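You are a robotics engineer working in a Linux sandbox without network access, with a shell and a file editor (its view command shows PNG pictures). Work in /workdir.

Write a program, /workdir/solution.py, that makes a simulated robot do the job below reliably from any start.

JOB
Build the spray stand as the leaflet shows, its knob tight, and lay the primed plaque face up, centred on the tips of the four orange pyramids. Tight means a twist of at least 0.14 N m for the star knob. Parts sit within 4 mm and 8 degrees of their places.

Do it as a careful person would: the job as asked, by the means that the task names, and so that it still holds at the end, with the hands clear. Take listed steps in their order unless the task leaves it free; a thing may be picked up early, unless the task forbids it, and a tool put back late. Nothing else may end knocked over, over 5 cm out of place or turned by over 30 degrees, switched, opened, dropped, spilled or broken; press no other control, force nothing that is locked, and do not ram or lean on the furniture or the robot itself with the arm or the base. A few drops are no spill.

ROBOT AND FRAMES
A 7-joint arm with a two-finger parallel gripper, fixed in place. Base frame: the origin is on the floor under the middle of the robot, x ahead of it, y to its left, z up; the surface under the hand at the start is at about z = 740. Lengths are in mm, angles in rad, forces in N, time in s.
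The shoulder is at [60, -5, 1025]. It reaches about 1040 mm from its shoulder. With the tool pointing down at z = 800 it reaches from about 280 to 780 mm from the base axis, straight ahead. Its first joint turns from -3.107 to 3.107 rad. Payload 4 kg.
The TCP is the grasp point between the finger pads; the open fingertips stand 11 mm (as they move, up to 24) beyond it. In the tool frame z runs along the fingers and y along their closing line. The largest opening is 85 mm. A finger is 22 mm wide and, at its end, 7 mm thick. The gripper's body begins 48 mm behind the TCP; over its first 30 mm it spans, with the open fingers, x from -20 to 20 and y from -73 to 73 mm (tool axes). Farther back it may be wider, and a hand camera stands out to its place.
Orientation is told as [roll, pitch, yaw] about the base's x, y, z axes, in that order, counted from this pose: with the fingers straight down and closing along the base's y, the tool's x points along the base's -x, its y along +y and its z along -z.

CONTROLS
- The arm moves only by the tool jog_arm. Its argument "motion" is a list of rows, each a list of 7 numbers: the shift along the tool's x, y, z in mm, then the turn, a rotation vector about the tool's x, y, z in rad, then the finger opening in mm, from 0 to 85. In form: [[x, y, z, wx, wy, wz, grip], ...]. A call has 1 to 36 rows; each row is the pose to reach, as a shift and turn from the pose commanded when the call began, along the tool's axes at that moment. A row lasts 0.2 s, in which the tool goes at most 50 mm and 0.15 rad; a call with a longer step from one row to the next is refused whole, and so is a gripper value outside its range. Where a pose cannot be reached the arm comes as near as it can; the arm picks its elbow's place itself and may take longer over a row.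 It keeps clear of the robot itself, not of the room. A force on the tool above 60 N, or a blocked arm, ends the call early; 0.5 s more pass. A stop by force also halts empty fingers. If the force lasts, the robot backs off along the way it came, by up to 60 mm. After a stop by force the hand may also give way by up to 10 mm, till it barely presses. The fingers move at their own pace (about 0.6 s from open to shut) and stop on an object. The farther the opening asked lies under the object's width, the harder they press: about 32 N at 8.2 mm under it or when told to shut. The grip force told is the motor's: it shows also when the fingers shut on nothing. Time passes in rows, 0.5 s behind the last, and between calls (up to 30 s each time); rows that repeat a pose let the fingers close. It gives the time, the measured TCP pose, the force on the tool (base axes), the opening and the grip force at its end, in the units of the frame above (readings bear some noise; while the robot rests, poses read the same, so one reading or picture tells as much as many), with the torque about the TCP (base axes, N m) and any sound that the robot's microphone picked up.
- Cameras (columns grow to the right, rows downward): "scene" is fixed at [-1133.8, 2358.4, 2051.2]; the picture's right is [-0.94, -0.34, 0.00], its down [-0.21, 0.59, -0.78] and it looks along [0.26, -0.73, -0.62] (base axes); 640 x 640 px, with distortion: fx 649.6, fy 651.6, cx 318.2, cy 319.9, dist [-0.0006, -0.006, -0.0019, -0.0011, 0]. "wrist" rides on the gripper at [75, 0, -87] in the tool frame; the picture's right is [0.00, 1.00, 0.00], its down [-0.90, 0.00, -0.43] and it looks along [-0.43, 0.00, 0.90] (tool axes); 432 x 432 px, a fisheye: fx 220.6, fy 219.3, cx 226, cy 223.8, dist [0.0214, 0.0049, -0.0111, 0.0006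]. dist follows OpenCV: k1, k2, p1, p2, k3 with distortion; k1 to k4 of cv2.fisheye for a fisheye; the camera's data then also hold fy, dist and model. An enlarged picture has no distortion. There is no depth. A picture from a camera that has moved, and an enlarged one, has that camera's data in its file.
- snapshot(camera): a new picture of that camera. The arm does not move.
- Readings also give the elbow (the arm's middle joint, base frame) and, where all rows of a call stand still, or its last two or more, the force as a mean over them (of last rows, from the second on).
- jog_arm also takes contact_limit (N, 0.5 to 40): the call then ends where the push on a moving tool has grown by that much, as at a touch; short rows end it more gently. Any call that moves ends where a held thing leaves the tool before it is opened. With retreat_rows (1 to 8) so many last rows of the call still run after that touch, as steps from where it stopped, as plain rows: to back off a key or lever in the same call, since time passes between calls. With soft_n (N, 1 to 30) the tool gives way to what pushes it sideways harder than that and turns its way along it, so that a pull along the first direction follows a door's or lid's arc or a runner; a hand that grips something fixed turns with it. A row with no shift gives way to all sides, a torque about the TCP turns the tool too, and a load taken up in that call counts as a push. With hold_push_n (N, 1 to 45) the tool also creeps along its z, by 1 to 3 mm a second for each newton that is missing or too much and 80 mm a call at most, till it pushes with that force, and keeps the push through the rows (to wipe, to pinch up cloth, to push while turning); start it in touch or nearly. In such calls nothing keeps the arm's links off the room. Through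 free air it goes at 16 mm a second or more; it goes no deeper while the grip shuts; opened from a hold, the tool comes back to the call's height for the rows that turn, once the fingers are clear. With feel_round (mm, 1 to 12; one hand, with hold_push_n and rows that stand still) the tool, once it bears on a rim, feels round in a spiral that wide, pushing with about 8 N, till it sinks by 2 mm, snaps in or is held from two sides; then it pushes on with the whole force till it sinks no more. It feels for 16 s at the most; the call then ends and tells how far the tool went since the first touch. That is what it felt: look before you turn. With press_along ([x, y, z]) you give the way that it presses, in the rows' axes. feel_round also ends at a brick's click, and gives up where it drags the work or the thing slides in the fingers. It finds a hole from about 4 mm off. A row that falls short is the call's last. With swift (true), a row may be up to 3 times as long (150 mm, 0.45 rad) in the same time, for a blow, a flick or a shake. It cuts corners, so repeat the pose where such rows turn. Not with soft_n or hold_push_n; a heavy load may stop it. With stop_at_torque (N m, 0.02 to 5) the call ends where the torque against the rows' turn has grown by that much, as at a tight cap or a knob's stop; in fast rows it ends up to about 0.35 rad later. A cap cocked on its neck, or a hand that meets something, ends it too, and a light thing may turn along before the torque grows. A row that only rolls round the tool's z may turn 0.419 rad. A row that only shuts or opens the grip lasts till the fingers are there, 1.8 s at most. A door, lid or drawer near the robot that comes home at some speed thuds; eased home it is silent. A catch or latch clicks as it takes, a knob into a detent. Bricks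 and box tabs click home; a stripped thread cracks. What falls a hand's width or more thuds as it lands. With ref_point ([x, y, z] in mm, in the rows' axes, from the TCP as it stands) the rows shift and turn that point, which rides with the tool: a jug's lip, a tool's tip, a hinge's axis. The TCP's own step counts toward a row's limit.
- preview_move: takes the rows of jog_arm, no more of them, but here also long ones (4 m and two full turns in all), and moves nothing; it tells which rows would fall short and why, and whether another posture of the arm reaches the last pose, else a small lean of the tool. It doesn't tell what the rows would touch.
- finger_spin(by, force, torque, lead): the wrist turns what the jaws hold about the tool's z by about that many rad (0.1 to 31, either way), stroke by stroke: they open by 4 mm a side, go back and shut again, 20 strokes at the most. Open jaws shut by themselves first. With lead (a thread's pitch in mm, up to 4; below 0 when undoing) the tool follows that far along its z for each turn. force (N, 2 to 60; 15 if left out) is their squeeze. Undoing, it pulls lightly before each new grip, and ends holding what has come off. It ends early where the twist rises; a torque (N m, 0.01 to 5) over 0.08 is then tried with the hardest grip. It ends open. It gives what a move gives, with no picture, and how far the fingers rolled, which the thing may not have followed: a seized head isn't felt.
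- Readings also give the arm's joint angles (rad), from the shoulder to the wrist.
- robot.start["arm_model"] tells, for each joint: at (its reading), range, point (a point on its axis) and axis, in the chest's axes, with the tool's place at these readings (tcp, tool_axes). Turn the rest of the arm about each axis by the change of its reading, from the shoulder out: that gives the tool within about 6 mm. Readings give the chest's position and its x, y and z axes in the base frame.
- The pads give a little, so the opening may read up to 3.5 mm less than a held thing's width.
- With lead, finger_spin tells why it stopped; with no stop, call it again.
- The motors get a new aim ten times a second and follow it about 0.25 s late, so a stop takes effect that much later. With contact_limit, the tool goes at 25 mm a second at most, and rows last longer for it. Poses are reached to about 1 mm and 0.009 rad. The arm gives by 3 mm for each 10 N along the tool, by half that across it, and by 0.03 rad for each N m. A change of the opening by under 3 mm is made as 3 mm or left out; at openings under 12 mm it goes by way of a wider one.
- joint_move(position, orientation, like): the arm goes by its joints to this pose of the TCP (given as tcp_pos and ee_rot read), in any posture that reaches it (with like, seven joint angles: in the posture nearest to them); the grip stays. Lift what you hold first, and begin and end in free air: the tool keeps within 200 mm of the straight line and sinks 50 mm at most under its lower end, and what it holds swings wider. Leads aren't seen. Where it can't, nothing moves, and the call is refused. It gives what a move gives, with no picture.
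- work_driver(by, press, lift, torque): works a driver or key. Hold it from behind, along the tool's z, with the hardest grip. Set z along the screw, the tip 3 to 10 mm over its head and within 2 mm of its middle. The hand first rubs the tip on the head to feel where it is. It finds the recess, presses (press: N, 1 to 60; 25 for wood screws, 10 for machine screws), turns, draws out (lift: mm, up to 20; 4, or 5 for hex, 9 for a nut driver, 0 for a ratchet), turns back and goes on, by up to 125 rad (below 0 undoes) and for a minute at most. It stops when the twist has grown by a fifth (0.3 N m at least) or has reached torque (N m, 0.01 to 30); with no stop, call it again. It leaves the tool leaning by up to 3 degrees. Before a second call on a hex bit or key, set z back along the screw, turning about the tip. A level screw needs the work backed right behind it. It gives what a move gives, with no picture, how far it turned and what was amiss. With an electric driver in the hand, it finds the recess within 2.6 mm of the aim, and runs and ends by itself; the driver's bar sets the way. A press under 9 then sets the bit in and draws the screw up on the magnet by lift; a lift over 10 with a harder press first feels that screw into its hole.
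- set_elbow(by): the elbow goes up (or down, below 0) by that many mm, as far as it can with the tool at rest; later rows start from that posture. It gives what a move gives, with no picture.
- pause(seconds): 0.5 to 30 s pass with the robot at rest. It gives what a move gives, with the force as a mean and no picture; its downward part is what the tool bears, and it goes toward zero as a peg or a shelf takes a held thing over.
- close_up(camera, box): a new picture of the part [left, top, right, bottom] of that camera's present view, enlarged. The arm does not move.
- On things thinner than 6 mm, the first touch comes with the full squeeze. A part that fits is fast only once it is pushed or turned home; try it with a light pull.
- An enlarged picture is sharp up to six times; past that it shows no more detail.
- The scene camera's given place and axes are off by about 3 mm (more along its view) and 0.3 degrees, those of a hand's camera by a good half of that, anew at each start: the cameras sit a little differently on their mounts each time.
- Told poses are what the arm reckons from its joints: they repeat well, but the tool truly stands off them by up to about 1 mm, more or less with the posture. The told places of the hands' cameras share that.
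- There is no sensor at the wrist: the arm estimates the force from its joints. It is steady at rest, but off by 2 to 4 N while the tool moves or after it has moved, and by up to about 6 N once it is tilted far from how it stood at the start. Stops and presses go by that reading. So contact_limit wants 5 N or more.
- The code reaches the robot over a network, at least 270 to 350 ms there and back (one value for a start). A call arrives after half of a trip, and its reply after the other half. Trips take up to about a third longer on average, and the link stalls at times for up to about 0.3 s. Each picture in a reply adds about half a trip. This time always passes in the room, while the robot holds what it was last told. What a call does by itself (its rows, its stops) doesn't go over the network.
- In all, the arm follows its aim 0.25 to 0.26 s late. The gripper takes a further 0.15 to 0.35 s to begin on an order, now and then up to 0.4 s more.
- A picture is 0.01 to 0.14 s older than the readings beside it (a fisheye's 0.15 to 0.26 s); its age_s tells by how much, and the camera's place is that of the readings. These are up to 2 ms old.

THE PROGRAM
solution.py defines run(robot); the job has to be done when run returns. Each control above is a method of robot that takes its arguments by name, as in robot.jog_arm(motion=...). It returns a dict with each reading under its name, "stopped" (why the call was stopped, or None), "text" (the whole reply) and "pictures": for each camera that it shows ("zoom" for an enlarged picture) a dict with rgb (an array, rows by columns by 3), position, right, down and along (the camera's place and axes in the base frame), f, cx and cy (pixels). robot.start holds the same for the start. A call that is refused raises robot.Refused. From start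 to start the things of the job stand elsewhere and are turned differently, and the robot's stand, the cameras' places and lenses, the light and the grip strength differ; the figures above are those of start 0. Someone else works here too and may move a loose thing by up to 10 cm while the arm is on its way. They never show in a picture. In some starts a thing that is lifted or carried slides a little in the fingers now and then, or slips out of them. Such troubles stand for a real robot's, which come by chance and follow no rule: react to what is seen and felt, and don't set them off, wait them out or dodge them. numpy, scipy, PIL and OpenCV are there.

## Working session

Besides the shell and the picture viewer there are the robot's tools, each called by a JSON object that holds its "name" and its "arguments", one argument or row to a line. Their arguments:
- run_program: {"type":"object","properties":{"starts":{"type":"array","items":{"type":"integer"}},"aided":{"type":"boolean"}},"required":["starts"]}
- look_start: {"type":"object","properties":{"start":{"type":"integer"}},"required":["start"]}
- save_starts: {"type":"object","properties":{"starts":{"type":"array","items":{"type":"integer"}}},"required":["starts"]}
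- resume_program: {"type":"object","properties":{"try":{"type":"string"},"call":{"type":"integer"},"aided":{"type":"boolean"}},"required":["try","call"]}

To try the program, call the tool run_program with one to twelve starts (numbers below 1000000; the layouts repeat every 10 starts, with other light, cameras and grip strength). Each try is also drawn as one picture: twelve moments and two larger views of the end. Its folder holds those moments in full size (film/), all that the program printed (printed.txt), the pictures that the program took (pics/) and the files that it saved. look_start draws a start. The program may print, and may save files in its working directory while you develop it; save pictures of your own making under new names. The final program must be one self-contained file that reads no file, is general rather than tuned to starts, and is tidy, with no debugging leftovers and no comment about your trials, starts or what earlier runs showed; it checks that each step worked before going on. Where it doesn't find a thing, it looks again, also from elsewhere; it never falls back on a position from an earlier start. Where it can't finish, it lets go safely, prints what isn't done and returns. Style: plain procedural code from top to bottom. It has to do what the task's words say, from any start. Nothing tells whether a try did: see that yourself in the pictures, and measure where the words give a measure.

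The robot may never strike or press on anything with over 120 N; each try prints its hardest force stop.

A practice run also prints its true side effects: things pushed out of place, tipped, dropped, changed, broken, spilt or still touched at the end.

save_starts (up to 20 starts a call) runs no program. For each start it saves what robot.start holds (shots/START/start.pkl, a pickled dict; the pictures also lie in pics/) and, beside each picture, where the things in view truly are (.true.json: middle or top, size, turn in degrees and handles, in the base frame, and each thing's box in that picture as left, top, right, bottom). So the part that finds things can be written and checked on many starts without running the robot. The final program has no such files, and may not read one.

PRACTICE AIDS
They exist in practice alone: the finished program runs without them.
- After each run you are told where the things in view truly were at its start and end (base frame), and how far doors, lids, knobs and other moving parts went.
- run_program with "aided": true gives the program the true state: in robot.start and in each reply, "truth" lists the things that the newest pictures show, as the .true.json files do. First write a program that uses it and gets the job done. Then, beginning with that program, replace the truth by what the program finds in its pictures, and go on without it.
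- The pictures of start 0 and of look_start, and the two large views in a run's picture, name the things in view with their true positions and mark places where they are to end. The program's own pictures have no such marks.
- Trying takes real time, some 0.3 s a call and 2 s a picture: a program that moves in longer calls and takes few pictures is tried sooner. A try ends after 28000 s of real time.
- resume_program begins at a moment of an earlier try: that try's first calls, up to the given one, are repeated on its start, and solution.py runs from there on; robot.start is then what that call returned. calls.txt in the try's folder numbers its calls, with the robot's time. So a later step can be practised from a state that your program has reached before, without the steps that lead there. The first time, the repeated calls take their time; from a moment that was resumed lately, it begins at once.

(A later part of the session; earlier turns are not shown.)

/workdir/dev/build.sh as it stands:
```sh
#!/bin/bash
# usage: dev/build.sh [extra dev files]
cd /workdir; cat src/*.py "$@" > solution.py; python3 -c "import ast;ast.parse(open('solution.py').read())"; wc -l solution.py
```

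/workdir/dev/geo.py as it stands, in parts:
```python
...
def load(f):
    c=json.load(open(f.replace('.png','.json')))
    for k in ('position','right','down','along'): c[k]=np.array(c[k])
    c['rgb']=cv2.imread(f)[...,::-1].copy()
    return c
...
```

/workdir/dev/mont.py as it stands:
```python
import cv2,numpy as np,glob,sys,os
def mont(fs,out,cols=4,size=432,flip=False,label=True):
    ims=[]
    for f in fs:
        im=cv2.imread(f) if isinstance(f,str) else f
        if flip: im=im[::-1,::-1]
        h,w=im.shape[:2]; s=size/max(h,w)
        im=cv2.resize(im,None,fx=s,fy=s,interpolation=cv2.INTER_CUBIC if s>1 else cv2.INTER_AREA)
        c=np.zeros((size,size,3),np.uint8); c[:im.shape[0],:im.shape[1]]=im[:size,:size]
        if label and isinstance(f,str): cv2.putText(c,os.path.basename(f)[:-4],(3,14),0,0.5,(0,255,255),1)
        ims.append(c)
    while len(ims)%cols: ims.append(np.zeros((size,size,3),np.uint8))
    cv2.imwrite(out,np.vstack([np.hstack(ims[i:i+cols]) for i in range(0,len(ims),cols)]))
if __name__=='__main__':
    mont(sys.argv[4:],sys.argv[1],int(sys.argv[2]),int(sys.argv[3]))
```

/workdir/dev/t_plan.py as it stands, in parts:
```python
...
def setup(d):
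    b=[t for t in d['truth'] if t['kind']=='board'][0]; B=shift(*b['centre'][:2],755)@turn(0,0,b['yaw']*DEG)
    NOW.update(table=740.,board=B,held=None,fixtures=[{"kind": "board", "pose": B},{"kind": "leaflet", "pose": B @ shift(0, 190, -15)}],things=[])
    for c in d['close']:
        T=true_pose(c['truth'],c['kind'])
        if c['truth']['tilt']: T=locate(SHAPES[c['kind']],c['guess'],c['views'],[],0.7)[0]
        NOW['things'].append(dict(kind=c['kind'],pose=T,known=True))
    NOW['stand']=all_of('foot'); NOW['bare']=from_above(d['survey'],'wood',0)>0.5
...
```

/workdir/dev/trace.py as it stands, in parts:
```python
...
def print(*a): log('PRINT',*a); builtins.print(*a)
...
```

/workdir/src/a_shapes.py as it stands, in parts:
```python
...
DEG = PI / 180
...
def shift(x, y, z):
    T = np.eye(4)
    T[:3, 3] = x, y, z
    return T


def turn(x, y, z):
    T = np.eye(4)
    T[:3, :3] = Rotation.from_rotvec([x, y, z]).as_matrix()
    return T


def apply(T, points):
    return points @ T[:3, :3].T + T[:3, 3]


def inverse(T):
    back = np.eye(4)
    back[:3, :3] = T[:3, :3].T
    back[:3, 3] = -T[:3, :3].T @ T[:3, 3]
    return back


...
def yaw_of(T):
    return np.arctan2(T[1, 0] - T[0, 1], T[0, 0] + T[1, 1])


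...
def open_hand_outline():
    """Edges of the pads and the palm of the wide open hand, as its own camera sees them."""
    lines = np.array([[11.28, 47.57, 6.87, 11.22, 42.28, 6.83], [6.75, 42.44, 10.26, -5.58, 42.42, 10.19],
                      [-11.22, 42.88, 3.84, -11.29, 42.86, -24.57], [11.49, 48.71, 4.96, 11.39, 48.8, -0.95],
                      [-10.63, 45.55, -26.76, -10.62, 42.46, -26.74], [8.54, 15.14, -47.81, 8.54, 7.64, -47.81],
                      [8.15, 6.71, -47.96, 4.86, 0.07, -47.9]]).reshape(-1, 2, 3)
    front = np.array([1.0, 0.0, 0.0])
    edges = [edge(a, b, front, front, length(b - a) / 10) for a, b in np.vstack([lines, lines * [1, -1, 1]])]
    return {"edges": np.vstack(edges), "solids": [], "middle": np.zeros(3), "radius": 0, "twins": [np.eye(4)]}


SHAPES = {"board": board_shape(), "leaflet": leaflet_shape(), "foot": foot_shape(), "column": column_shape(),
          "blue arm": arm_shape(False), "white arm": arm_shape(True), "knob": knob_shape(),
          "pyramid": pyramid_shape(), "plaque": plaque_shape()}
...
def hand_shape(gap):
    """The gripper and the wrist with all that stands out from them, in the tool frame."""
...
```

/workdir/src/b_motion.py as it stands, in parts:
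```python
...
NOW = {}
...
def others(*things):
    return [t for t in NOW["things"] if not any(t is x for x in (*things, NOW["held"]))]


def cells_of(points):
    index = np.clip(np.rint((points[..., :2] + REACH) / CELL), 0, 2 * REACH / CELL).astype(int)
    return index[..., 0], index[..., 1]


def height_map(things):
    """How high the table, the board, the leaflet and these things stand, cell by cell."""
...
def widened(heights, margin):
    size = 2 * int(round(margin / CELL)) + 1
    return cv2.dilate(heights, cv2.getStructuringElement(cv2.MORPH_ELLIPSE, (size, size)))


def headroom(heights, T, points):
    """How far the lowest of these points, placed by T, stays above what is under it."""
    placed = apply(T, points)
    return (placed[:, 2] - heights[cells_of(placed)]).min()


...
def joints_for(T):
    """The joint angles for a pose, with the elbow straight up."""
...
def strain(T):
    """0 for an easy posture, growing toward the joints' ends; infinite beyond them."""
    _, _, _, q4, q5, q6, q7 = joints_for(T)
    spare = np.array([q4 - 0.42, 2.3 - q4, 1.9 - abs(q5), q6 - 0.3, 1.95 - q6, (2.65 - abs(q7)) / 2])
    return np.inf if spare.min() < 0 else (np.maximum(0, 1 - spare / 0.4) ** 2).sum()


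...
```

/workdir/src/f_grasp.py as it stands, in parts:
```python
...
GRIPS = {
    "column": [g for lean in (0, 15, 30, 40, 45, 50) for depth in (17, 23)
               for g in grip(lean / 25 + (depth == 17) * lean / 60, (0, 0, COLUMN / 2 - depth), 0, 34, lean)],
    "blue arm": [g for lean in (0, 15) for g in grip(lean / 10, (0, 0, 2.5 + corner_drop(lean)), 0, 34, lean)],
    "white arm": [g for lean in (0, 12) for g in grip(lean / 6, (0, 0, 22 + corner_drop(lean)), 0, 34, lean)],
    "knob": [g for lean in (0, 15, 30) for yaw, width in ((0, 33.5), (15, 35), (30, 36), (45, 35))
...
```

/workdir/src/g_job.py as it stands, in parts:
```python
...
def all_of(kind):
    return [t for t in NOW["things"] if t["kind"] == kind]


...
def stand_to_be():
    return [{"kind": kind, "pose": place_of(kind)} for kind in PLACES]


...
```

```bash
cd /workdir; wc -l src/*; d=$(ls -d runs/*_start1 | tail -1); cut -c1-230 $d/log.txt | head -150
```

```text
  321 src/a_shapes.py
  189 src/b_motion.py
  129 src/c_sight.py
  184 src/d_fit.py
  177 src/e_survey.py
  204 src/f_grasp.py
  173 src/g_job.py
 1377 total
    9 PRINT 1, 3)), [view], [], 3,
                  ~~~~~~~~^^^^^^^^^^^^^^^^^^^^^^^^^^^^^^^^^^^^^^^^^^^^^^^^^^^^^^^^^^^^^
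                           loose=np.array([9, 9, 9, 1e-4, 1e-4, 1e-4]), reaches=(1.5, 1, 1, 0.7, 0.5))
                           ^^^^^^^^^^^^^^^^^^^^^^^^^^^^^^^^^^^^^^^^^^^^^^^^^^^^^^^^^^^^^^^^^^^^^^^^^^^
  File "solution.py", line 782, in best_fit
    if len(seeds) < count and all((np.array(mismatch(shape, T, S)) > (3.5, 10 / shape["radius"])).any() for S in seeds):
                              ~~~^^^^^^^^^^^^^^^^^^^^^^^^^^^^^^^^^^^^^^^^^^^^^^^^^^^^^^^^^^^^^^^^^^^^^^^^^^^^^^^^^^^^^^
  File "solution.py", line 782, in <genexpr>
    if len(seeds) < count and all((np.array(mismatch(shape, T, S)) > (3.5, 10 / shape["radius"])).any() for S in seeds):
                                                                           ~~~^~~~~~~~~~~~~~~~~
ZeroDivisionError: division by zero

    9 cpu 0 calls 2
```

```bash
cd /workdir; sed -i 's/"middle": np.zeros(3), "radius": 0, /"middle": np.zeros(3), "radius": 1, /' src/a_shapes.py; dev/build.sh dev/trace.py
```

```text
1449 solution.py
```

{"name": "run_program", "arguments": {
  "starts": [1]
}}

```text
start 1: the program ran to its end; ended at 746 s after 323 calls; force stops 0; side effects: none; picture: runs/016_start1/film.png
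truly, at the start (base frame, mm): square column middle [416.0, -354.0, 765.0], turned -171.0 degrees; blue cross arm middle [627.0, 205.0, 765.0], turned 0.0 degrees; white cross arm middle [627.0, 320.0, 771.0], turned 0.0 degrees; orange pyramid middle [552.0, 108.0, 778.0], turned 120.0 degrees; orange pyramid middle [512.0, -47.0, 778.0], turned -174.0 degrees; orange pyramid middle [709.0, -222.0, 778.0], turned 15.0 degrees; orange pyramid middle [747.0, -63.0, 778.0], turned -157.0 degrees; primed plaque middle [672.0, -360.0, 784.0], turned -90.0 degrees; star knob middle [436.0, -277.0, 749.0], turned 95.0 degrees; stand foot middle [627.0, -50.0, 807.0], turned -90.0 degrees; spray kit board middle [627.0, -50.0, 757.0], turned -90.0 degrees; spray stand leaflet middle [928.0, -61.0, 873.0], turned -89.0 degrees
truly, at the end (base frame, mm): square column middle [627.0, -50.0, 790.0], turned -135.0 degrees; blue cross arm middle [626.0, -50.0, 825.0], turned -45.0 degrees; white cross arm middle [627.0, -50.0, 831.0], turned 45.0 degrees; orange pyramid middle [565.0, -107.0, 853.0], turned 151.0 degrees; orange pyramid middle [678.0, 6.0, 853.0], turned 150.0 degrees; orange pyramid middle [573.0, 12.0, 853.0], turned 31.0 degrees; orange pyramid middle [677.0, -106.0, 853.0], turned 151.0 degrees; primed plaque middle [627.0, -50.0, 886.0], turned -90.0 degrees; star knob middle [627.0, -50.0, 856.0], turned 32.0 degrees; stand foot middle [627.0, -50.0, 807.0], turned -90.0 degrees; spray kit board middle [627.0, -50.0, 757.0], turned -90.0 degrees
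truly, parts that move: brown carton back bottom flap turns from 90 (shut) to 0 (open) degrees: 0 at the start, 0 to 0 on the way, 0 at the end; brown carton front bottom flap turns from 90 (shut) to 0 (open) degrees: 0 at the start, 0 to 0 on the way, 0 at the end; brown carton left bottom flap turns from 90 (shut) to 0 (open) degrees: 0 at the start, 0 to 0 on the way, 0 at the end
Done.
```

```bash
cd /workdir; d=$(ls -d runs/*_start1 | tail -1); cut -c1-210 $d/log.txt | head -120
```

```text
   12 spot board [('0.36', '[628.0 -48.0 755.0 | yaw 90.0 tilt 0.0]')]
   24 spot board [('0.43', '[628.0 -52.0 755.0 | yaw 90.0 tilt 0.0]')]
   24 board [627.4 -51.9 754.7 | yaw -90.0 tilt 0.0] share 0.7721191225706674 mount [ 74.98   0.1  -86.95]
   24 spot foot [('0.88', '[628.0 -52.0 754.7 | yaw 0.0 tilt 0.0]')]
   24 spot plaque [('0.89', '[672.0 -360.0 774.7 | yaw 90.0 tilt 0.0]')]
   24 spot blue arm [('0.79', '[628.0 204.0 754.7 | yaw 0.0 tilt 0.0]')]
   24 spot white arm [('0.85', '[628.0 320.0 754.7 | yaw 0.0 tilt 0.0]')]
   24 spot column [('0.58', '[424.0 -352.0 772.7 | yaw 0.0 tilt 0.0]')]
   24 spot knob [('0.72', '[440.0 -276.0 747.7 | yaw 0.0 tilt 0.0]')]
   24 spot pyramid [('0.77', '[704.0 -224.0 752.7 | yaw 0.0 tilt 0.0]')]
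   24 spot pyramid [('0.75', '[748.0 -64.0 752.7 | yaw 0.0 tilt 0.0]')]
   24 spot pyramid [('0.74', '[520.0 -48.0 752.7 | yaw 0.0 tilt 0.0]')]
   24 spot pyramid [('0.69', '[560.0 100.0 752.7 | yaw 0.0 tilt 0.0]')]
   39 v001_locate_column share 0.92 [415.5 -354.5 764.9 | yaw -171.1 tilt 0.0] d [-8.53 -2.53 -7.76] rot [  -0.     -0.   -171.14] n 2
   45 v002_locate_knob share 0.87 [435.7 -277.6 740.6 | yaw 34.3 tilt 0.0] d [-4.3  -1.62 -7.04] rot [-0.    0.   34.28] n 2
   54 v003_locate_plaque share 0.87 [671.6 -360.5 775.0 | yaw -90.0 tilt 0.0] d [-0.43 -0.52  0.3 ] rot [   0.     -0.   -179.99] n 8
   63 v004_locate_pyramid share 0.88 [704.9 -226.5 754.9 | yaw 135.2 tilt 0.0] d [ 0.87 -2.51  2.25] rot [  0.    0.  135.2] n 2
   70 v005_locate_pyramid share 0.87 [516.7 -44.6 755.5 | yaw -174.6 tilt 0.0] d [-3.34  3.44  2.87] rot [  -0.     -0.   -174.62] n 2
   78 v006_locate_pyramid share 0.84 [751.0 -59.6 755.7 | yaw -157.5 tilt 0.0] d [2.97 4.37 3.01] rot [  -0.     -0.   -157.48] n 2
   85 v007_locate_foot share 0.77 [627.1 -50.5 755.7 | yaw 0.3 tilt 0.0] d [-0.94  1.53  1.03] rot [-0.    0.    0.32] n 2
   91 v008_locate_pyramid share 0.88 [556.8 104.3 754.7 | yaw -120.1 tilt 0.0] d [-3.19  4.31  1.99] rot [  -0.     -0.   -120.08] n 2
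   98 v009_locate_blue_arm share 0.92 [627.2 204.3 754.6 | yaw 180.0 tilt 0.0] d [-0.76  0.25 -0.1 ] rot [ -0.     0.   179.97] n 4
  106 v010_locate_white_arm share 0.95 [627.2 319.2 755.0 | yaw 0.0 tilt 0.0] d [-0.77 -0.76  0.29] rot [-0.   -0.    0.01] n 4
  106 ==== STEP slip_over_post ('column',) after call 61
  106 plan column [415.5 -354.5 764.9 | yaw -171.1 tilt 0.0] cost 1.20 lean 0 w 34 49 49 q [ 1.64  0.    0.76 -0.63] [ 1.34  0.    0.97 -0.69] goal [627.1 -50.5 790.7 | yaw -44.7 tilt 0.0] 0.3s
  118   jog 1 None {'contact_limit': 8} err [ 0.4 -0.6 -0.1] F [1.7, 1.1, -1.1] gap 49.2 None
  118 v011_near_column share 0.88 [415.7 -354.3 764.9 | yaw -81.3 tilt 0.0] d [ 0.19  0.21 -0.  ] rot [ 0.    0.   -0.11] n 1
  120   jog 2 None {'contact_limit': 8} err [ 0.5 -0.4 -0.2] F [1.1, -1.3, 0.2] gap 49.2 None
  122   jog 2 None {'contact_limit': 8} err [ 0.9  0.1 -0.4] F [0.3, 1.0, -0.7] gap 49.2 None
  123   jog 2 None {'contact_limit': 8} err [ 0.7  0.1 -0.4] F [0.3, 1.4, -2.0] gap 49.2 None
  126   jog 2 0 {} err [ 0.8  0.1 -0.1] F [-0.1, 1.8, -2.1] gap 34.0 None
  134 v012_hold_column share 0.86 [626.5 -50.8 901.3 | yaw -44.9 tilt 0.3] d [-0.29  0.04 -0.23] rot [-0.12  0.31 -0.1 ] n 1
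  134    hold change (tool axes) [-0.24  0.17  0.23] [-0.3  -0.13  0.1 ] gap 34.0
  134 v013_near_stand share 0.73 [627.7 -50.5 755.7 | yaw -90.6 tilt 0.0] d [ 0.6  -0.05 -0.  ] rot [ 0.    0.   -0.96] n 1
  137   jog 2 None {'contact_limit': 10} err [-0.   0.2  0. ] F [-0.1, 1.7, -1.1] gap 34.0 None
  138   jog 2 None {'contact_limit': 10} err [-0.1  0.3 -0.4] F [0.0, -0.2, -0.6] gap 34.0 None
  140   jog 9 None {'contact_limit': 10} err [-0.2  1.  78.3] F [0.3, -0.3, -0.1] gap 34.0 stopped in row 2: the force on the tool changed by as much as was aske
  144   jog 8 None {'contact_limit': 10} err [-0.5 -0.3  1.3] F [-3.7, 3.1, 1.0] gap 34.0 None
  146   jog 2 49 {} err [-0.2 -1.4 -0.3] F [-0.2, -0.2, -1.6] gap 48.8 None
  152 v014_locate_column share 0.90 [626.8 -51.4 790.2 | yaw 45.1 tilt 0.0] d [-0.3  -0.91 -0.52] rot [ 0.    0.   89.79] n 2
  152 ==== STEP clear_room () after call 84
  152 plan pyramid [751.0 -59.6 755.7 | yaw -157.5 tilt 0.0] cost 0.68 lean 0 w 30 45 45 q [1.46 0.88 0.49 0.1 ] [ 1.09  0.45  1.35 -0.84] goal [387.5 -431.9 739.7 | yaw -165.0 tilt 0.0] 0.2s
  163   jog 1 None {'contact_limit': 8} err [-0.1 -1.  -0.4] F [-0.1, 2.6, 0.2] gap 44.9 None
  163 v015_near_pyramid share 0.85 [751.0 -58.4 755.7 | yaw -37.5 tilt 0.0] d [ 0.02  1.23 -0.  ] rot [ 0.   -0.   -0.02] n 1
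  165   jog 2 None {'contact_limit': 8} err [-0. -1. -0.] F [0.3, 2.0, -1.4] gap 44.9 None
  166   jog 2 None {'contact_limit': 8} err [-0.  -1.5  0.2] F [-1.4, 1.1, -0.9] gap 44.9 None
  168   jog 2 None {'contact_limit': 8} err [-0.2 -1.4  0. ] F [0.3, 2.5, -2.0] gap 44.9 None
  170   jog 2 0 {} err [-0.4 -0.9  0.7] F [0.8, 1.8, -1.9] gap 29.7 None
  180 v016_hold_pyramid share 0.79 [386.5 -432.6 769.4 | yaw -166.0 tilt 0.7] d [-0.31  0.13 -0.6 ] rot [ 0.58  0.27 -1.  ] n 1
  180    hold change (tool axes) [-0.21 -0.1   0.65] [-0.12 -1.07  0.5 ] gap 29.7
  182   jog 2 None {'contact_limit': 6} err [-0.7 -0.2  0.2] F [-0.4, -2.0, -0.6] gap 29.7 None
  183   jog 1 None {'contact_limit': 6} err [-1.3 -0.4  0.1] F [-1.8, 1.4, -0.6] gap 29.7 None
  185   jog 1 None {'contact_limit': 6} err [-0.2 -0.8  1. ] F [-1.6, -0.2, 3.0] gap 29.7 None
  186   jog 2 45 {} err [-0.3 -0.7  0.2] F [-1.7, 0.2, -0.3] gap 45.5 None
  194 v017_locate_pyramid share 0.83 [387.9 -432.3 739.8 | yaw -45.2 tilt 0.0] d [ 0.47 -0.42  0.13] rot [  0.    -0.   119.78] n 2
  194 plan pyramid [516.7 -44.6 755.5 | yaw -174.6 tilt 0.0] cost 0.31 lean 0 w 30 45 45 q [ 1.9  -0.9   0.76  0.82] [ 1.67 -0.87  0.78  0.63] goal [387.4 428.1 739.7 | yaw 120.0 tilt 0.0] 0.1s
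  202   jog 1 None {'contact_limit': 8} err [-0.5 -0.3  0.2] F [-0.6, 2.4, 1.0] gap 45.5 None
  202 v018_near_pyramid share 0.79 [516.9 -45.0 755.5 | yaw 65.3 tilt 0.0] d [ 0.2  -0.44 -0.  ] rot [-0.    0.   -0.05] n 1
  204   jog 2 None {'contact_limit': 8} err [-0.4 -0.2  0.3] F [0.5, 1.4, -1.1] gap 45.5 None
  205   jog 2 None {'contact_limit': 8} err [ 0.1 -0.3 -0.1] F [-0.7, 1.0, -0.6] gap 45.5 None
  207   jog 2 None {'contact_limit': 8} err [ 0.7 -0.9 -0. ] F [-1.6, 1.6, 0.7] gap 45.5 None
  209   jog 2 0 {} err [ 0.8 -0.   1.3] F [-0.6, 2.4, 3.2] gap 29.7 None
  218 v019_hold_pyramid share 0.79 [388.4 427.9 768.6 | yaw 120.8 tilt 0.6] d [-0.12 -0.15 -0.88] rot [-0.58  0.26  1.  ] n 1
  218    hold change (tool axes) [-0.18  0.53  0.71] [-0.37 -0.97 -0.57] gap 29.7
  220   jog 2 None {'contact_limit': 6} err [ 1.1 -0.6 -0.1] F [-0.4, -0.1, 1.0] gap 29.7 None
  222   jog 2 None {'contact_limit': 6} err [ 0.7 -0.1 -0.3] F [-1.2, 0.2, 0.3] gap 29.7 None
  223   jog 1 None {'contact_limit': 6} err [ 1.2 -0.3  1. ] F [-1.1, 0.9, 3.3] gap 29.7 None
  225   jog 2 45 {} err [ 1.1 -0.5  0. ] F [-1.1, 1.4, -0.2] gap 45.2 None
  233 v020_locate_pyramid share 0.88 [387.7 427.6 740.0 | yaw -120.2 tilt 0.0] d [ 0.3  -0.49  0.3 ] rot [ -0.     0.   119.83] n 2
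  233 ==== STEP slip_over_post ('blue arm',) after call 125
  233 plan blue arm [627.2 204.3 754.6 | yaw 180.0 tilt 0.0] cost 1.20 lean 0 w 34 49 49 q [ 1.22  0.    0.97 -0.35] [ 1.33  0.    1.01 -0.69] goal [627.1 -50.5 815.7 | yaw -44.7 tilt 0.0] 0.0s
  240   jog 1 None {'contact_limit': 8} err [ 1.  -1.  -0.1] F [-1.2, -0.1, -1.2] gap 49.2 None
  240 v021_near_blue_arm share 0.90 [626.9 204.6 754.6 | yaw -0.0 tilt 0.0] d [-0.36  0.33  0.  ] rot [-0.    0.   -0.01] n 1
  242   jog 2 None {'contact_limit': 8} err [ 0.7 -0.  -0.2] F [0.7, 0.3, 0.0] gap 49.2 None
  243   jog 2 None {'contact_limit': 8} err [ 0.  -0.9  0. ] F [-0.1, 0.6, 0.1] gap 49.2 None
  245   jog 2 None {'contact_limit': 8} err [ 0.1 -0.5  0.4] F [-1.0, 1.6, -0.4] gap 49.2 None
  246   jog 2 0 {} err [ 0.2 -0.8  0.7] F [-1.9, 0.2, -0.9] gap 34.0 None
  254 v022_hold_blue_arm share 0.94 [626.8 -51.0 876.8 | yaw -44.9 tilt 0.2] d [-0.4  -0.03 -0.02] rot [ 0.09  0.24 -0.01] n 4
  254    hold change (tool axes) [-0.26  0.31  0.02] [-0.1  -0.23  0.01] gap 34.0
  254 v023_near_stand share 0.77 [626.7 -50.6 755.7 | yaw -90.5 tilt 0.0] d [-0.4  -0.09 -0.  ] rot [-0.   -0.   -0.85] n 2
  259   jog 2 None {'contact_limit': 10} err [ 0.1 -1.1 -0.1] F [-1.1, -0.1, -2.0] gap 34.0 None
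  260   jog 2 None {'contact_limit': 10} err [ 0.2 -0.7 -0.5] F [1.9, -0.1, -1.5] gap 34.0 None
  263   jog 4 None {'contact_limit': 10} err [-0.2 -0.5 -0.4] F [0.5, 0.4, -1.6] gap 34.0 None
  264   jog 2 49 {} err [-0.2 -0.4  0.1] F [-0.3, -0.2, 0.5] gap 49.5 None
  272 v024_locate_blue_arm share 0.81 [626.0 -50.8 814.4 | yaw -44.9 tilt 0.0] d [-1.09 -0.28 -1.33] rot [ 0.   -0.   -0.21] n 4
  272 ==== STEP slip_over_post ('white arm',) after call 152
  272 plan white arm [627.2 319.2 755.0 | yaw 0.0 tilt 0.0] cost 1.20 lean 0 w 34 49 49 q [ 0.94  0.    1.15 -0.51] [1.3  0.   1.06 0.88] goal [627.1 -50.5 815.7 | yaw 45.3 tilt 0.0] 0.0s
  280   jog 1 None {'contact_limit': 8} err [ 0.7 -0.4 -0.2] F [-0.9, 1.4, 0.1] gap 49.5 None
  280 v025_near_white_arm share 0.85 [627.2 319.8 755.0 | yaw -0.1 tilt 0.0] d [-0.07  0.61  0.  ] rot [-0.    0.   -0.08] n 1
  282   jog 2 None {'contact_limit': 8} err [ 0.6 -0.7 -0.4] F [0.1, 1.8, -1.0] gap 49.5 None
  283   jog 2 None {'contact_limit': 8} err [ 0.4 -1.2 -0.1] F [-1.2, 0.4, -0.1] gap 49.5 None
  285   jog 2 None {'contact_limit': 8} err [ 1.  -0.7  0.3] F [-0.4, 0.7, -0.2] gap 49.5 None
  287   jog 2 0 {} err [ 0.8 -1.   0.2] F [-1.2, -0.1, -1.5] gap 34.0 None
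  295 v026_hold_white_arm share 0.92 [626.1 -51.9 866.7 | yaw 45.2 tilt 0.5] d [-0.44 -0.55  0.13] rot [-0.44  0.3   0.02] n 2
  295    hold change (tool axes) [-0.7   0.08 -0.13] [-0.1  -0.53 -0.02] gap 34.0
  295 v027_near_stand share 0.86 [627.2 -50.7 755.7 | yaw -89.7 tilt 0.0] d [ 0.11 -0.28  0.  ] rot [-0.    0.   -0.07] n 2
  298   jog 2 None {'contact_limit': 10} err [-0.3 -0.8 -0.1] F [0.2, 0.7, -0.6] gap 34.0 None
  300   jog 2 None {'contact_limit': 10} err [ 0.2 -0.6  0.5] F [0.2, -1.2, -0.9] gap 34.0 None
  302   jog 3 None {'contact_limit': 10} err [ 0.5 -0.7  0.9] F [1.5, 0.6, 0.1] gap 34.0 None
  303   jog 2 49 {} err [-0.  -0.7  0.5] F [3.4, 1.9, 0.2] gap 49.5 None
  311 v028_locate_white_arm share 0.89 [627.4 -51.2 814.9 | yaw 45.3 tilt 0.0] d [ 0.36 -0.78 -0.83] rot [-0.    0.   -0.04] n 4
  311 ==== STEP screw_on_knob () after call 177
  311 plan knob [435.7 -277.6 740.6 | yaw 34.3 tilt 0.0] cost 0.34 lean 0 w 35 50 50 q [1.78 0.   0.62 0.45] [ 1.29  0.    1.09 -1.21] goal [627.1 -50.5 847.7 | yaw -89.7 tilt 0.0] 0.5s
  320   jog 1 None {'contact_limit': 8} err [-0.2 -0.7 -0.2] F [-0.3, 0.6, -0.9] gap 49.5 None
  320 v029_near_knob share 0.80 [436.5 -277.7 740.6 | yaw -25.7 tilt 0.0] d [ 0.75 -0.1  -0.  ] rot [-0.   -0.    0.04] n 1
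  322   jog 2 None {'contact_limit': 8} err [-0.6 -0.6  0. ] F [0.5, 2.2, 0.3] gap 49.5 None
  323   jog 2 None {'contact_limit': 8} err [-0.8 -0.3 -0.6] F [-2.0, 0.6, -0.2] gap 49.5 None
  324   jog 2 None {'contact_limit': 8} err [-0.5 -0.3 -0.5] F [0.7, 0.1, 0.2] gap 49.5 None
  326   jog 2 0 {} err [-0.5 -0.4 -0.1] F [0.6, 0.1, 0.1] gap 34.3 None
  334 v030_hold_knob share 0.82 [626.8 -50.8 876.1 | yaw -88.8 tilt 0.3] d [-0.26  0.32 -0.52] rot [-0.26 -0.05  1.13] n 1
  334    hold change (tool axes) [-0.38  0.16  0.52] [-0.02  0.27 -1.13] gap 34.3
  334 v031_near_stand share 0.80 [626.4 -49.9 755.7 | yaw -89.9 tilt 0.0] d [-0.62  0.55  0.  ] rot [-0.    0.   -0.19] n 1
  337   jog 1 None {'contact_limit': 6} err [ 0.1 -0.5 -0.3] F [1.2, -0.9, -1.3] gap 34.3 None
  338   jog 1 None {'contact_limit': 6} err [-0.4 -0.9 -0.6] F [0.5, 0.8, -0.7] gap 34.3 None
  339   jog 1 None {'contact_limit': 6} err [ 0.1 -1.2 -0.2] F [2.8, -0.4, -0.2] gap 34.3 stopped in row 1: the force on the tool changed by as much as was aske
  340   jog 1 None {'contact_limit': 6} err [ 0.5 -0.4  0.4] F [2.5, -1.9, -0.2] gap 34.3 None
  340 call 194 spin {'by': 25, 'force': 15, 'torque': 0.25, 'lead': 1.25} [626.5, -49.5, 881.9] 51.5 None ['fingers rolled: 14.661']
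  404 call 195 spin {'by': 25, 'force': 15, 'torque': 0.25, 'lead': 1.25} [626.8, -49.6, 880.3] 51.5 None ['fingers rolled: 12.566']
  464 call 196 spin {'by': 25, 'force': 15, 'torque': 0.25, 'lead': 1.25} [627.1, -49.9, 879.3] 52.1 the twist at the wrist rose to the torque asked for ['fingers rolled: 10.105']
  537 v032_locate_knob share 0.88 [627.0 -50.4 847.2 | yaw 92.2 tilt 0.0] d [ 0.54 -0.47 -0.54] rot [  -0.     -0.   -178.14] n 2
```

```bash
cd /workdir; d=runs/016_start1; tail -n +121 $d/log.txt | grep -v "  jog" | cut -c1-200 | grep -v "^ *[0-9]* plan"; grep -A8 "hold_plaque" $d/log.txt | cut -c1-150; ls $d | head -5; cat $d/printed.txt; ls $d/pics | wc -l
```

```text
  545 v033_locate_blue_arm share 0.81 [625.9 -50.9 814.6 | yaw 135.1 tilt 0.0] d [-0.04 -0.11  0.25] rot [ -0.     0.   179.99] n 4
  554 v034_locate_white_arm share 0.90 [626.6 -50.9 814.6 | yaw 45.2 tilt 0.0] d [-0.85  0.31 -0.26] rot [ 0.    0.   -0.07] n 4
  554 ==== STEP set_pyramids () after call 213
  562 v035_near_pyramid share 0.86 [388.2 -432.2 739.8 | yaw -165.4 tilt 0.0] d [ 0.29  0.17 -0.  ] rot [-0.    0.   -0.19] n 1
  579 v036_hold_pyramid share 0.79 [682.4 -107.1 859.2 | yaw -89.4 tilt 0.2] d [ 0.09 -0.08 -0.35] rot [-0.12  0.18  0.22] n 1
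  579    hold change (tool axes) [ 0.09 -0.12  0.33] [-0.11 -0.04 -0.28] gap 29.7
  579 v037_near_stand share 0.82 [627.2 -50.0 755.7 | yaw -89.7 tilt 0.0] d [0.14 0.44 0.  ] rot [-0.    0.   -0.01] n 1
  594 v038_locate_pyramid share 0.88 [682.6 -107.0 830.3 | yaw 30.7 tilt 0.0] d [-0.1  -0.09  0.65] rot [  0.     0.   120.36] n 2
  603 v039_near_pyramid share 0.85 [387.6 427.6 740.0 | yaw -0.2 tilt 0.0] d [-0.08  0.03  0.  ] rot [-0.   -0.   -0.05] n 1
  620 v040_hold_pyramid share 0.73 [681.8 5.9 859.7 | yaw -89.9 tilt 0.1] d [-0.4   0.08  0.01] rot [-0.   -0.02 -0.12] n 1
  620    hold change (tool axes) [-0.4  -0.06 -0.06] [-0.   -0.05  0.12] gap 29.7
  620 v041_near_stand share 0.85 [626.9 -50.3 755.7 | yaw -89.9 tilt 0.0] d [-0.12  0.21  0.  ] rot [-0.   -0.   -0.22] n 1
  634 v042_locate_pyramid share 0.79 [683.8 5.1 829.7 | yaw 150.6 tilt 0.0] d [ 0.75 -0.7   0.11] rot [  -0.      0.   -119.76] n 2
  641 v043_near_pyramid share 0.84 [556.3 105.0 754.7 | yaw -120.2 tilt 0.0] d [-0.52  0.67  0.  ] rot [-0.    0.   -0.12] n 1
  653 v044_hold_pyramid share 0.80 [569.5 -107.1 860.2 | yaw -88.9 tilt 0.4] d [-0.17  0.52  0.26] rot [-0.07  0.31  0.54] n 1
  653    hold change (tool axes) [-0.17 -0.3  -0.5 ] [-0.07  0.02 -0.62] gap 29.7
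  653 v045_near_stand share 0.91 [627.0 -50.1 755.7 | yaw -89.7 tilt 0.0] d [-0.07  0.42  0.  ] rot [-0.    0.   -0.04] n 1
  668 v046_locate_pyramid share 0.85 [570.8 -107.9 829.7 | yaw 150.7 tilt 0.0] d [ 0.72 -0.63  0.14] rot [  -0.     -0.   -119.67] n 2
  675 v047_near_pyramid share 0.87 [704.5 -225.8 754.9 | yaw 15.2 tilt 0.0] d [-0.35  0.66 -0.  ] rot [-0.  0. -0.] n 1
  689 v048_hold_pyramid share 0.82 [568.3 5.1 859.6 | yaw 30.4 tilt 0.8] d [-0.28 -0.16 -0.07] rot [-0.47  0.55 -0.24] n 1
  689    hold change (tool axes) [-0.01  0.32 -0.05] [-0.71  0.2   0.19] gap 30.4
  689 v049_near_stand share 0.85 [627.1 -50.2 755.7 | yaw -89.7 tilt 0.0] d [0.04 0.25 0.  ] rot [-0.    0.   -0.01] n 1
  703 v050_locate_pyramid share 0.89 [569.4 5.7 830.1 | yaw 30.4 tilt 0.0] d [ 0.09 -0.2   0.48] rot [-0.    0.    0.08] n 2
  703 ==== STEP lay_plaque () after call 297
  710 v051_near_plaque share 0.83 [671.9 -360.2 775.0 | yaw -89.9 tilt 0.0] d [ 0.37  0.3  -0.  ] rot [-0.    0.    0.05] n 2
  726 v052_hold_plaque share 0.88 [625.8 -51.2 906.8 | yaw -89.7 tilt 0.8] d [-0.27 -0.27 -0.52] rot [-0.17  0.82 -0.08] n 2
  726    hold change (tool axes) [-0.4   0.27  0.43] [-0.18 -0.82  0.04] gap 32.7
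  741 v053_locate_plaque share 0.85 [626.9 -51.3 876.8 | yaw -89.7 tilt 0.0] d [ 0.26 -0.32 -0.14] rot [-0.   -0.    0.01] n 4
  745 PRINT Done.
  745 cpu 32 calls 323
  745 END foot [627.1 -50.5 755.7 | yaw -89.7 tilt 0.0]
  745 END plaque [626.9 -51.3 876.8 | yaw -89.7 tilt 0.0]
  745 END blue arm [625.9 -50.9 814.6 | yaw 135.1 tilt 0.0]
  745 END white arm [626.6 -50.9 814.6 | yaw 45.2 tilt 0.0]
  745 END column [626.8 -51.4 790.2 | yaw 45.1 tilt 0.0]
  745 END knob [627.0 -50.4 847.2 | yaw 92.2 tilt 0.0]
  745 END pyramid [569.4 5.7 830.1 | yaw 30.4 tilt 0.0]
  745 END pyramid [682.6 -107.0 830.3 | yaw 30.7 tilt 0.0]
  745 END pyramid [683.8 5.1 829.7 | yaw 150.6 tilt 0.0]
  745 END pyramid [570.8 -107.9 829.7 | yaw 150.7 tilt 0.0]
  726 v052_hold_plaque share 0.88 [625.8 -51.2 906.8 | yaw -89.7 tilt 0.8] d [-0.27 -0.27 -0.52] rot [-0.17  0.82 -0.08] n 2
  726    hold change (tool axes) [-0.4   0.27  0.43] [-0.18 -0.82  0.04] gap 32.7
  729   jog 2 None {'contact_limit': 6} err [-0.7 -0.3  0.1] F [0.7, 0.3, -2.8] gap 32.7 None
  730   jog 1 None {'contact_limit': 6} err [-0.4 -0.3 -0. ] F [0.9, 1.1, -3.2] gap 32.7 None
  731   jog 1 None {'contact_limit': 6} err [-0.6 -0.4 -0. ] F [-0.4, 2.3, -2.7] gap 32.7 None
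  733   jog 2 48 {} err [-0.6 -0.3 -0.1] F [-0.4, 2.3, -1.0] gap 47.9 None
  741 v053_locate_plaque share 0.85 [626.9 -51.3 876.8 | yaw -89.7 tilt 0.0] d [ 0.26 -0.32 -0.14] rot [-0.   -0.    0.01] n 4
  745 PRINT Done.
  745 cpu 32 calls 323
calls.txt
film
film.png
log.txt
pics
Done.
224
```

View /workdir/runs/016_start1/film.png

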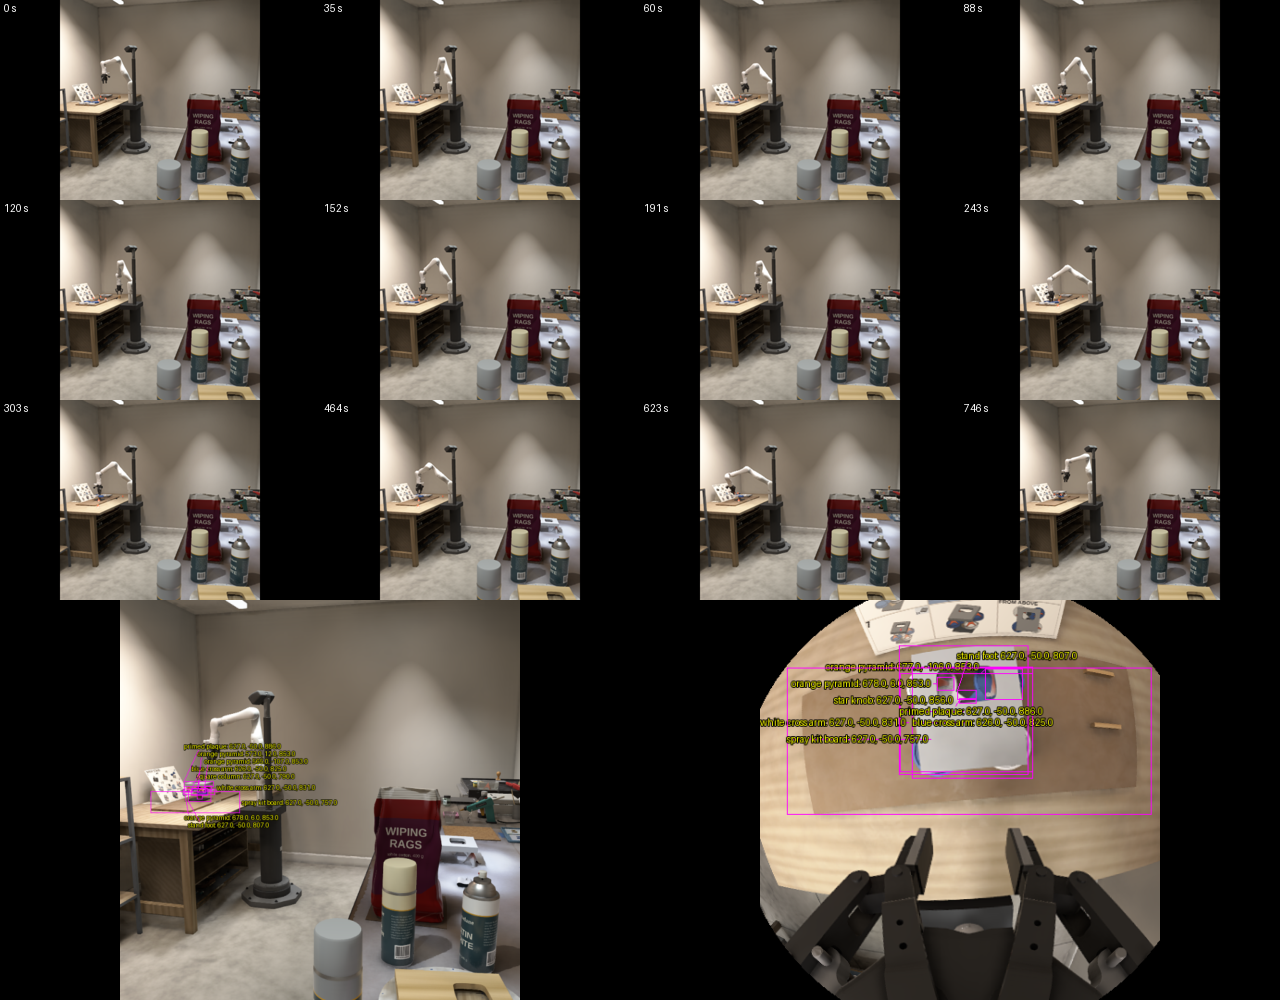

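```bash
cd /workdir; ls runs/016_start1 | wc -l; ls runs/016_start1 | head -12 | tr '\n' ' '; python3 - <<'E'
exec(open('/workdir/dev/lib.py').read())
import json
for s in sorted(glob.glob('shots/*')):
    T={}
    for f in glob.glob(s+'/pics/*.true.json'):
        j=json.load(open(f)); j=j if isinstance(j,list) else j.get('things',j)
        for t in j: T[t['name']]=t
    if 'spray stand leaflet' not in T or 'spray kit board' not in T: print(s,list(T)[:0]); continue
    b=T['spray kit board']; l=T['spray stand leaflet']; B=shift(*b['centre'][:2],755)@turn(0,0,b['yaw']*DEG)
    print(s,apply(inverse(B),np.array(l['centre'])),l['yaw']-b['yaw'],l['size'],l['tilt'],l['foot_top_z'])
E
cat > /tmp/t.py <<'E'
exec(open('/workdir/dev/t_plan.py').read().split("if __name__")[0])
D={d['name'][-2:]:d for d in D}
def why(t,obst):
    h=height_map(obst); maps=[(m,widened(h,m)) for m in (0,2,4,8)]; rows=[]
    for way in GRIPS[t['kind']]:
        for tw in SHAPES[t['kind']]['twins']:
            T=t['pose']@tw@inverse(way['hold'])
            if T[2,2]>-0.6: continue
            shut,wide=hand_shape(way['width'])['skin'],hand_shape(way['width']+8)['skin']; pts=np.vstack([shut,wide,wide-[0,0,22],wide-[0,0,45]])
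            P=apply(T,pts); i=(P[:,2]-maps[1][1][cells_of(P)]).argmin()
            rows.append((way['cost']+strain(T),way['lean'],joints_for(T)[3:],[round(headroom(m,T,pts)) for _,m in maps],pts[i].round(),apply(inverse(NOW['board']),P[i]).round()))
    for r in sorted(rows,key=lambda r:r[0])[:9]: print('   %.1f'%r[0],*r[1:])
setup(D['22']); t=[t for t in all_of('pyramid') if apply(inverse(NOW['board']),t['pose'][:3,3])[1]>135][0]
print(apply(inverse(NOW['board']),t['pose'][:3,3]),yaw_of(inverse(NOW['board'])@t['pose'])/DEG); why(t,others(t)+stand_to_be())
setup(D['27']); t=all_of('column')[0]; print(inverse(NOW['board'])@t['pose']); why(t,others(t))
setup(D['28']); t=all_of('knob')[0]; print(inverse(NOW['board'])@t['pose']); why(t,others(t))
E
python3 /tmp/t.py
```

```text
113
calls.txt film film.png log.txt pics printed.txt solution.py v001_locate_column.jpg v001_locate_column.pkl v002_locate_knob.jpg v002_locate_knob.pkl v003_locate_plaque.jpg shots/0 []
shots/1 [ 11. 301. 118.] 1.0 [420.0, 193.0, 265.0] 0 [740.0, 1005.0]
shots/2 []
shots/3 []
shots/4 []
shots/5 []
shots/6 []
shots/7 []
shots/8 []
shots/9 []
[ 85.79 142.92  -3.67] -141.38959257268945
   0.2 0 [ 0.66 -0.14  1.11 -1.  ] [-36, -40, -40, -40] [-14.  50. -14.] [80. 92. 40.]
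   0.3 0 [ 0.66 -0.14  1.11  2.14] [-36, -36, -36, -40] [ 14. -47. -17.] [80. 94. 44.]
   1.9 -15 [0.93 0.18 0.84 1.84] [-44, -44, -44, -44] [ 10. -46. -13.] [74. 96. 36.]
   1.9 -15 [ 0.93  0.18  0.84 -1.3 ] [-43, -45, -45, -45] [-14.  46. -13.] [70. 95. 35.]
   inf 0 [ 0.   -0.2   2.33 -2.25] [-87, -91, -92, -96] [ -43.  -25. -239.] [179. 346. 168.]
   inf 0 [ 0.    0.66  2.   -0.07] [-112, -115, -119, -125] [ 100.  -14. -161.] [ 15. 324. 107.]
   inf 0 [ 0.   -0.2   2.33  0.89] [-142, -144, -144, -148] [  72.   47. -197.] [159. 349. 116.]
   inf 0 [0.   0.66 2.   3.07] [-46, -49, -52, -59] [ -60.   18. -140.] [  8. 280. 102.]
   inf 0 [ 0.   -0.07  2.19 -2.2 ] [-34, -37, -40, -47] [ -60.  -18. -136.] [ 99. 282. 117.]
[[  -0.01    0.88    0.48  327.8 ]
 [   0.     -0.48    0.88 -217.16]
 [   1.      0.01    0.      1.4 ]
 [   0.      0.      0.      1.  ]]
   inf 40 [0.   0.32 2.33 0.42] [-11, -11, -11, -11] [100. -14. -76.] [387. -80. -11.]
   inf 40 [ 2.11 -2.33  0.79 -0.11] [4, 4, 4, 4] [100.  14. -76.] [ 244. -341.  -11.]
   inf 40 [ 0.    0.32  2.33 -2.72] [8, 8, 8, 8] [-11.  24.  24.] [ 314. -192.   -7.]
   inf 40 [ 2.11 -2.33  0.79  3.04] [8, 8, 8, 8] [-11. -24.  24.] [ 300. -219.   -7.]
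   inf 40 [0.   0.33 2.33 0.42] [-11, -11, -11, -11] [100. -14. -76.] [384. -85. -11.]
   inf 40 [ 2.1  -2.33  0.78 -0.12] [4, 4, 4, 4] [100.  14. -76.] [ 247. -336.  -11.]
   inf 40 [ 0.    0.33  2.33 -2.72] [8, 8, 8, 8] [-11.  24.  24.] [ 311. -198.   -7.]
   inf 40 [ 2.1  -2.33  0.78  3.02] [8, 8, 8, 8] [-11. -24.  24.] [ 302. -214.   -7.]
   inf 45 [0.   0.29 2.27 0.41] [1, 1, 1, 1] [100. -14. -76.] [387. -80.   1.]
[[   0.91    0.41    0.    350.02]
 [  -0.41    0.91    0.   -153.44]
 [   0.      0.      1.      0.  ]
 [   0.      0.      0.      1.  ]]
   1.0 15 [ 1.03  0.04  0.8  -0.13] [3, 3, 3, 3] [-11. -24.  24.] [ 327. -140.    3.]
   1.0 15 [ 0.78 -0.26  1.09  1.16] [4, 3, 3, 3] [-11.  24.  24.] [ 375. -162.    3.]
   1.0 15 [ 0.78 -0.26  1.09 -1.98] [4, 3, 3, 3] [ 11. -24.  24.] [ 375. -162.    3.]
   1.2 15 [ 0.66  0.27  1.21 -1.35] [3, 3, 3, 3] [-11. -24.  24.] [ 350. -127.    3.]
   1.2 15 [0.66 0.27 1.21 1.8 ] [3, 3, 3, 3] [11. 17. 24.] [ 347. -134.    3.]
   1.3 15 [ 1.02 -0.07  0.81  0.23] [3, 3, 3, 3] [-11. -24.  24.] [ 324. -146.    3.]
   1.3 15 [ 0.92  0.21  0.93 -0.81] [3, 3, 3, 3] [-11. -25.  23.] [ 337. -130.    3.]
   1.3 15 [ 0.98 -0.16  0.86  0.57] [3, 3, 3, 3] [-11. -25.  23.] [ 323. -153.    3.]
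   1.3 15 [ 1.    0.14  0.85 -0.49] [3, 3, 3, 3] [-11. -24.  24.] [ 331. -134.    3.]
```

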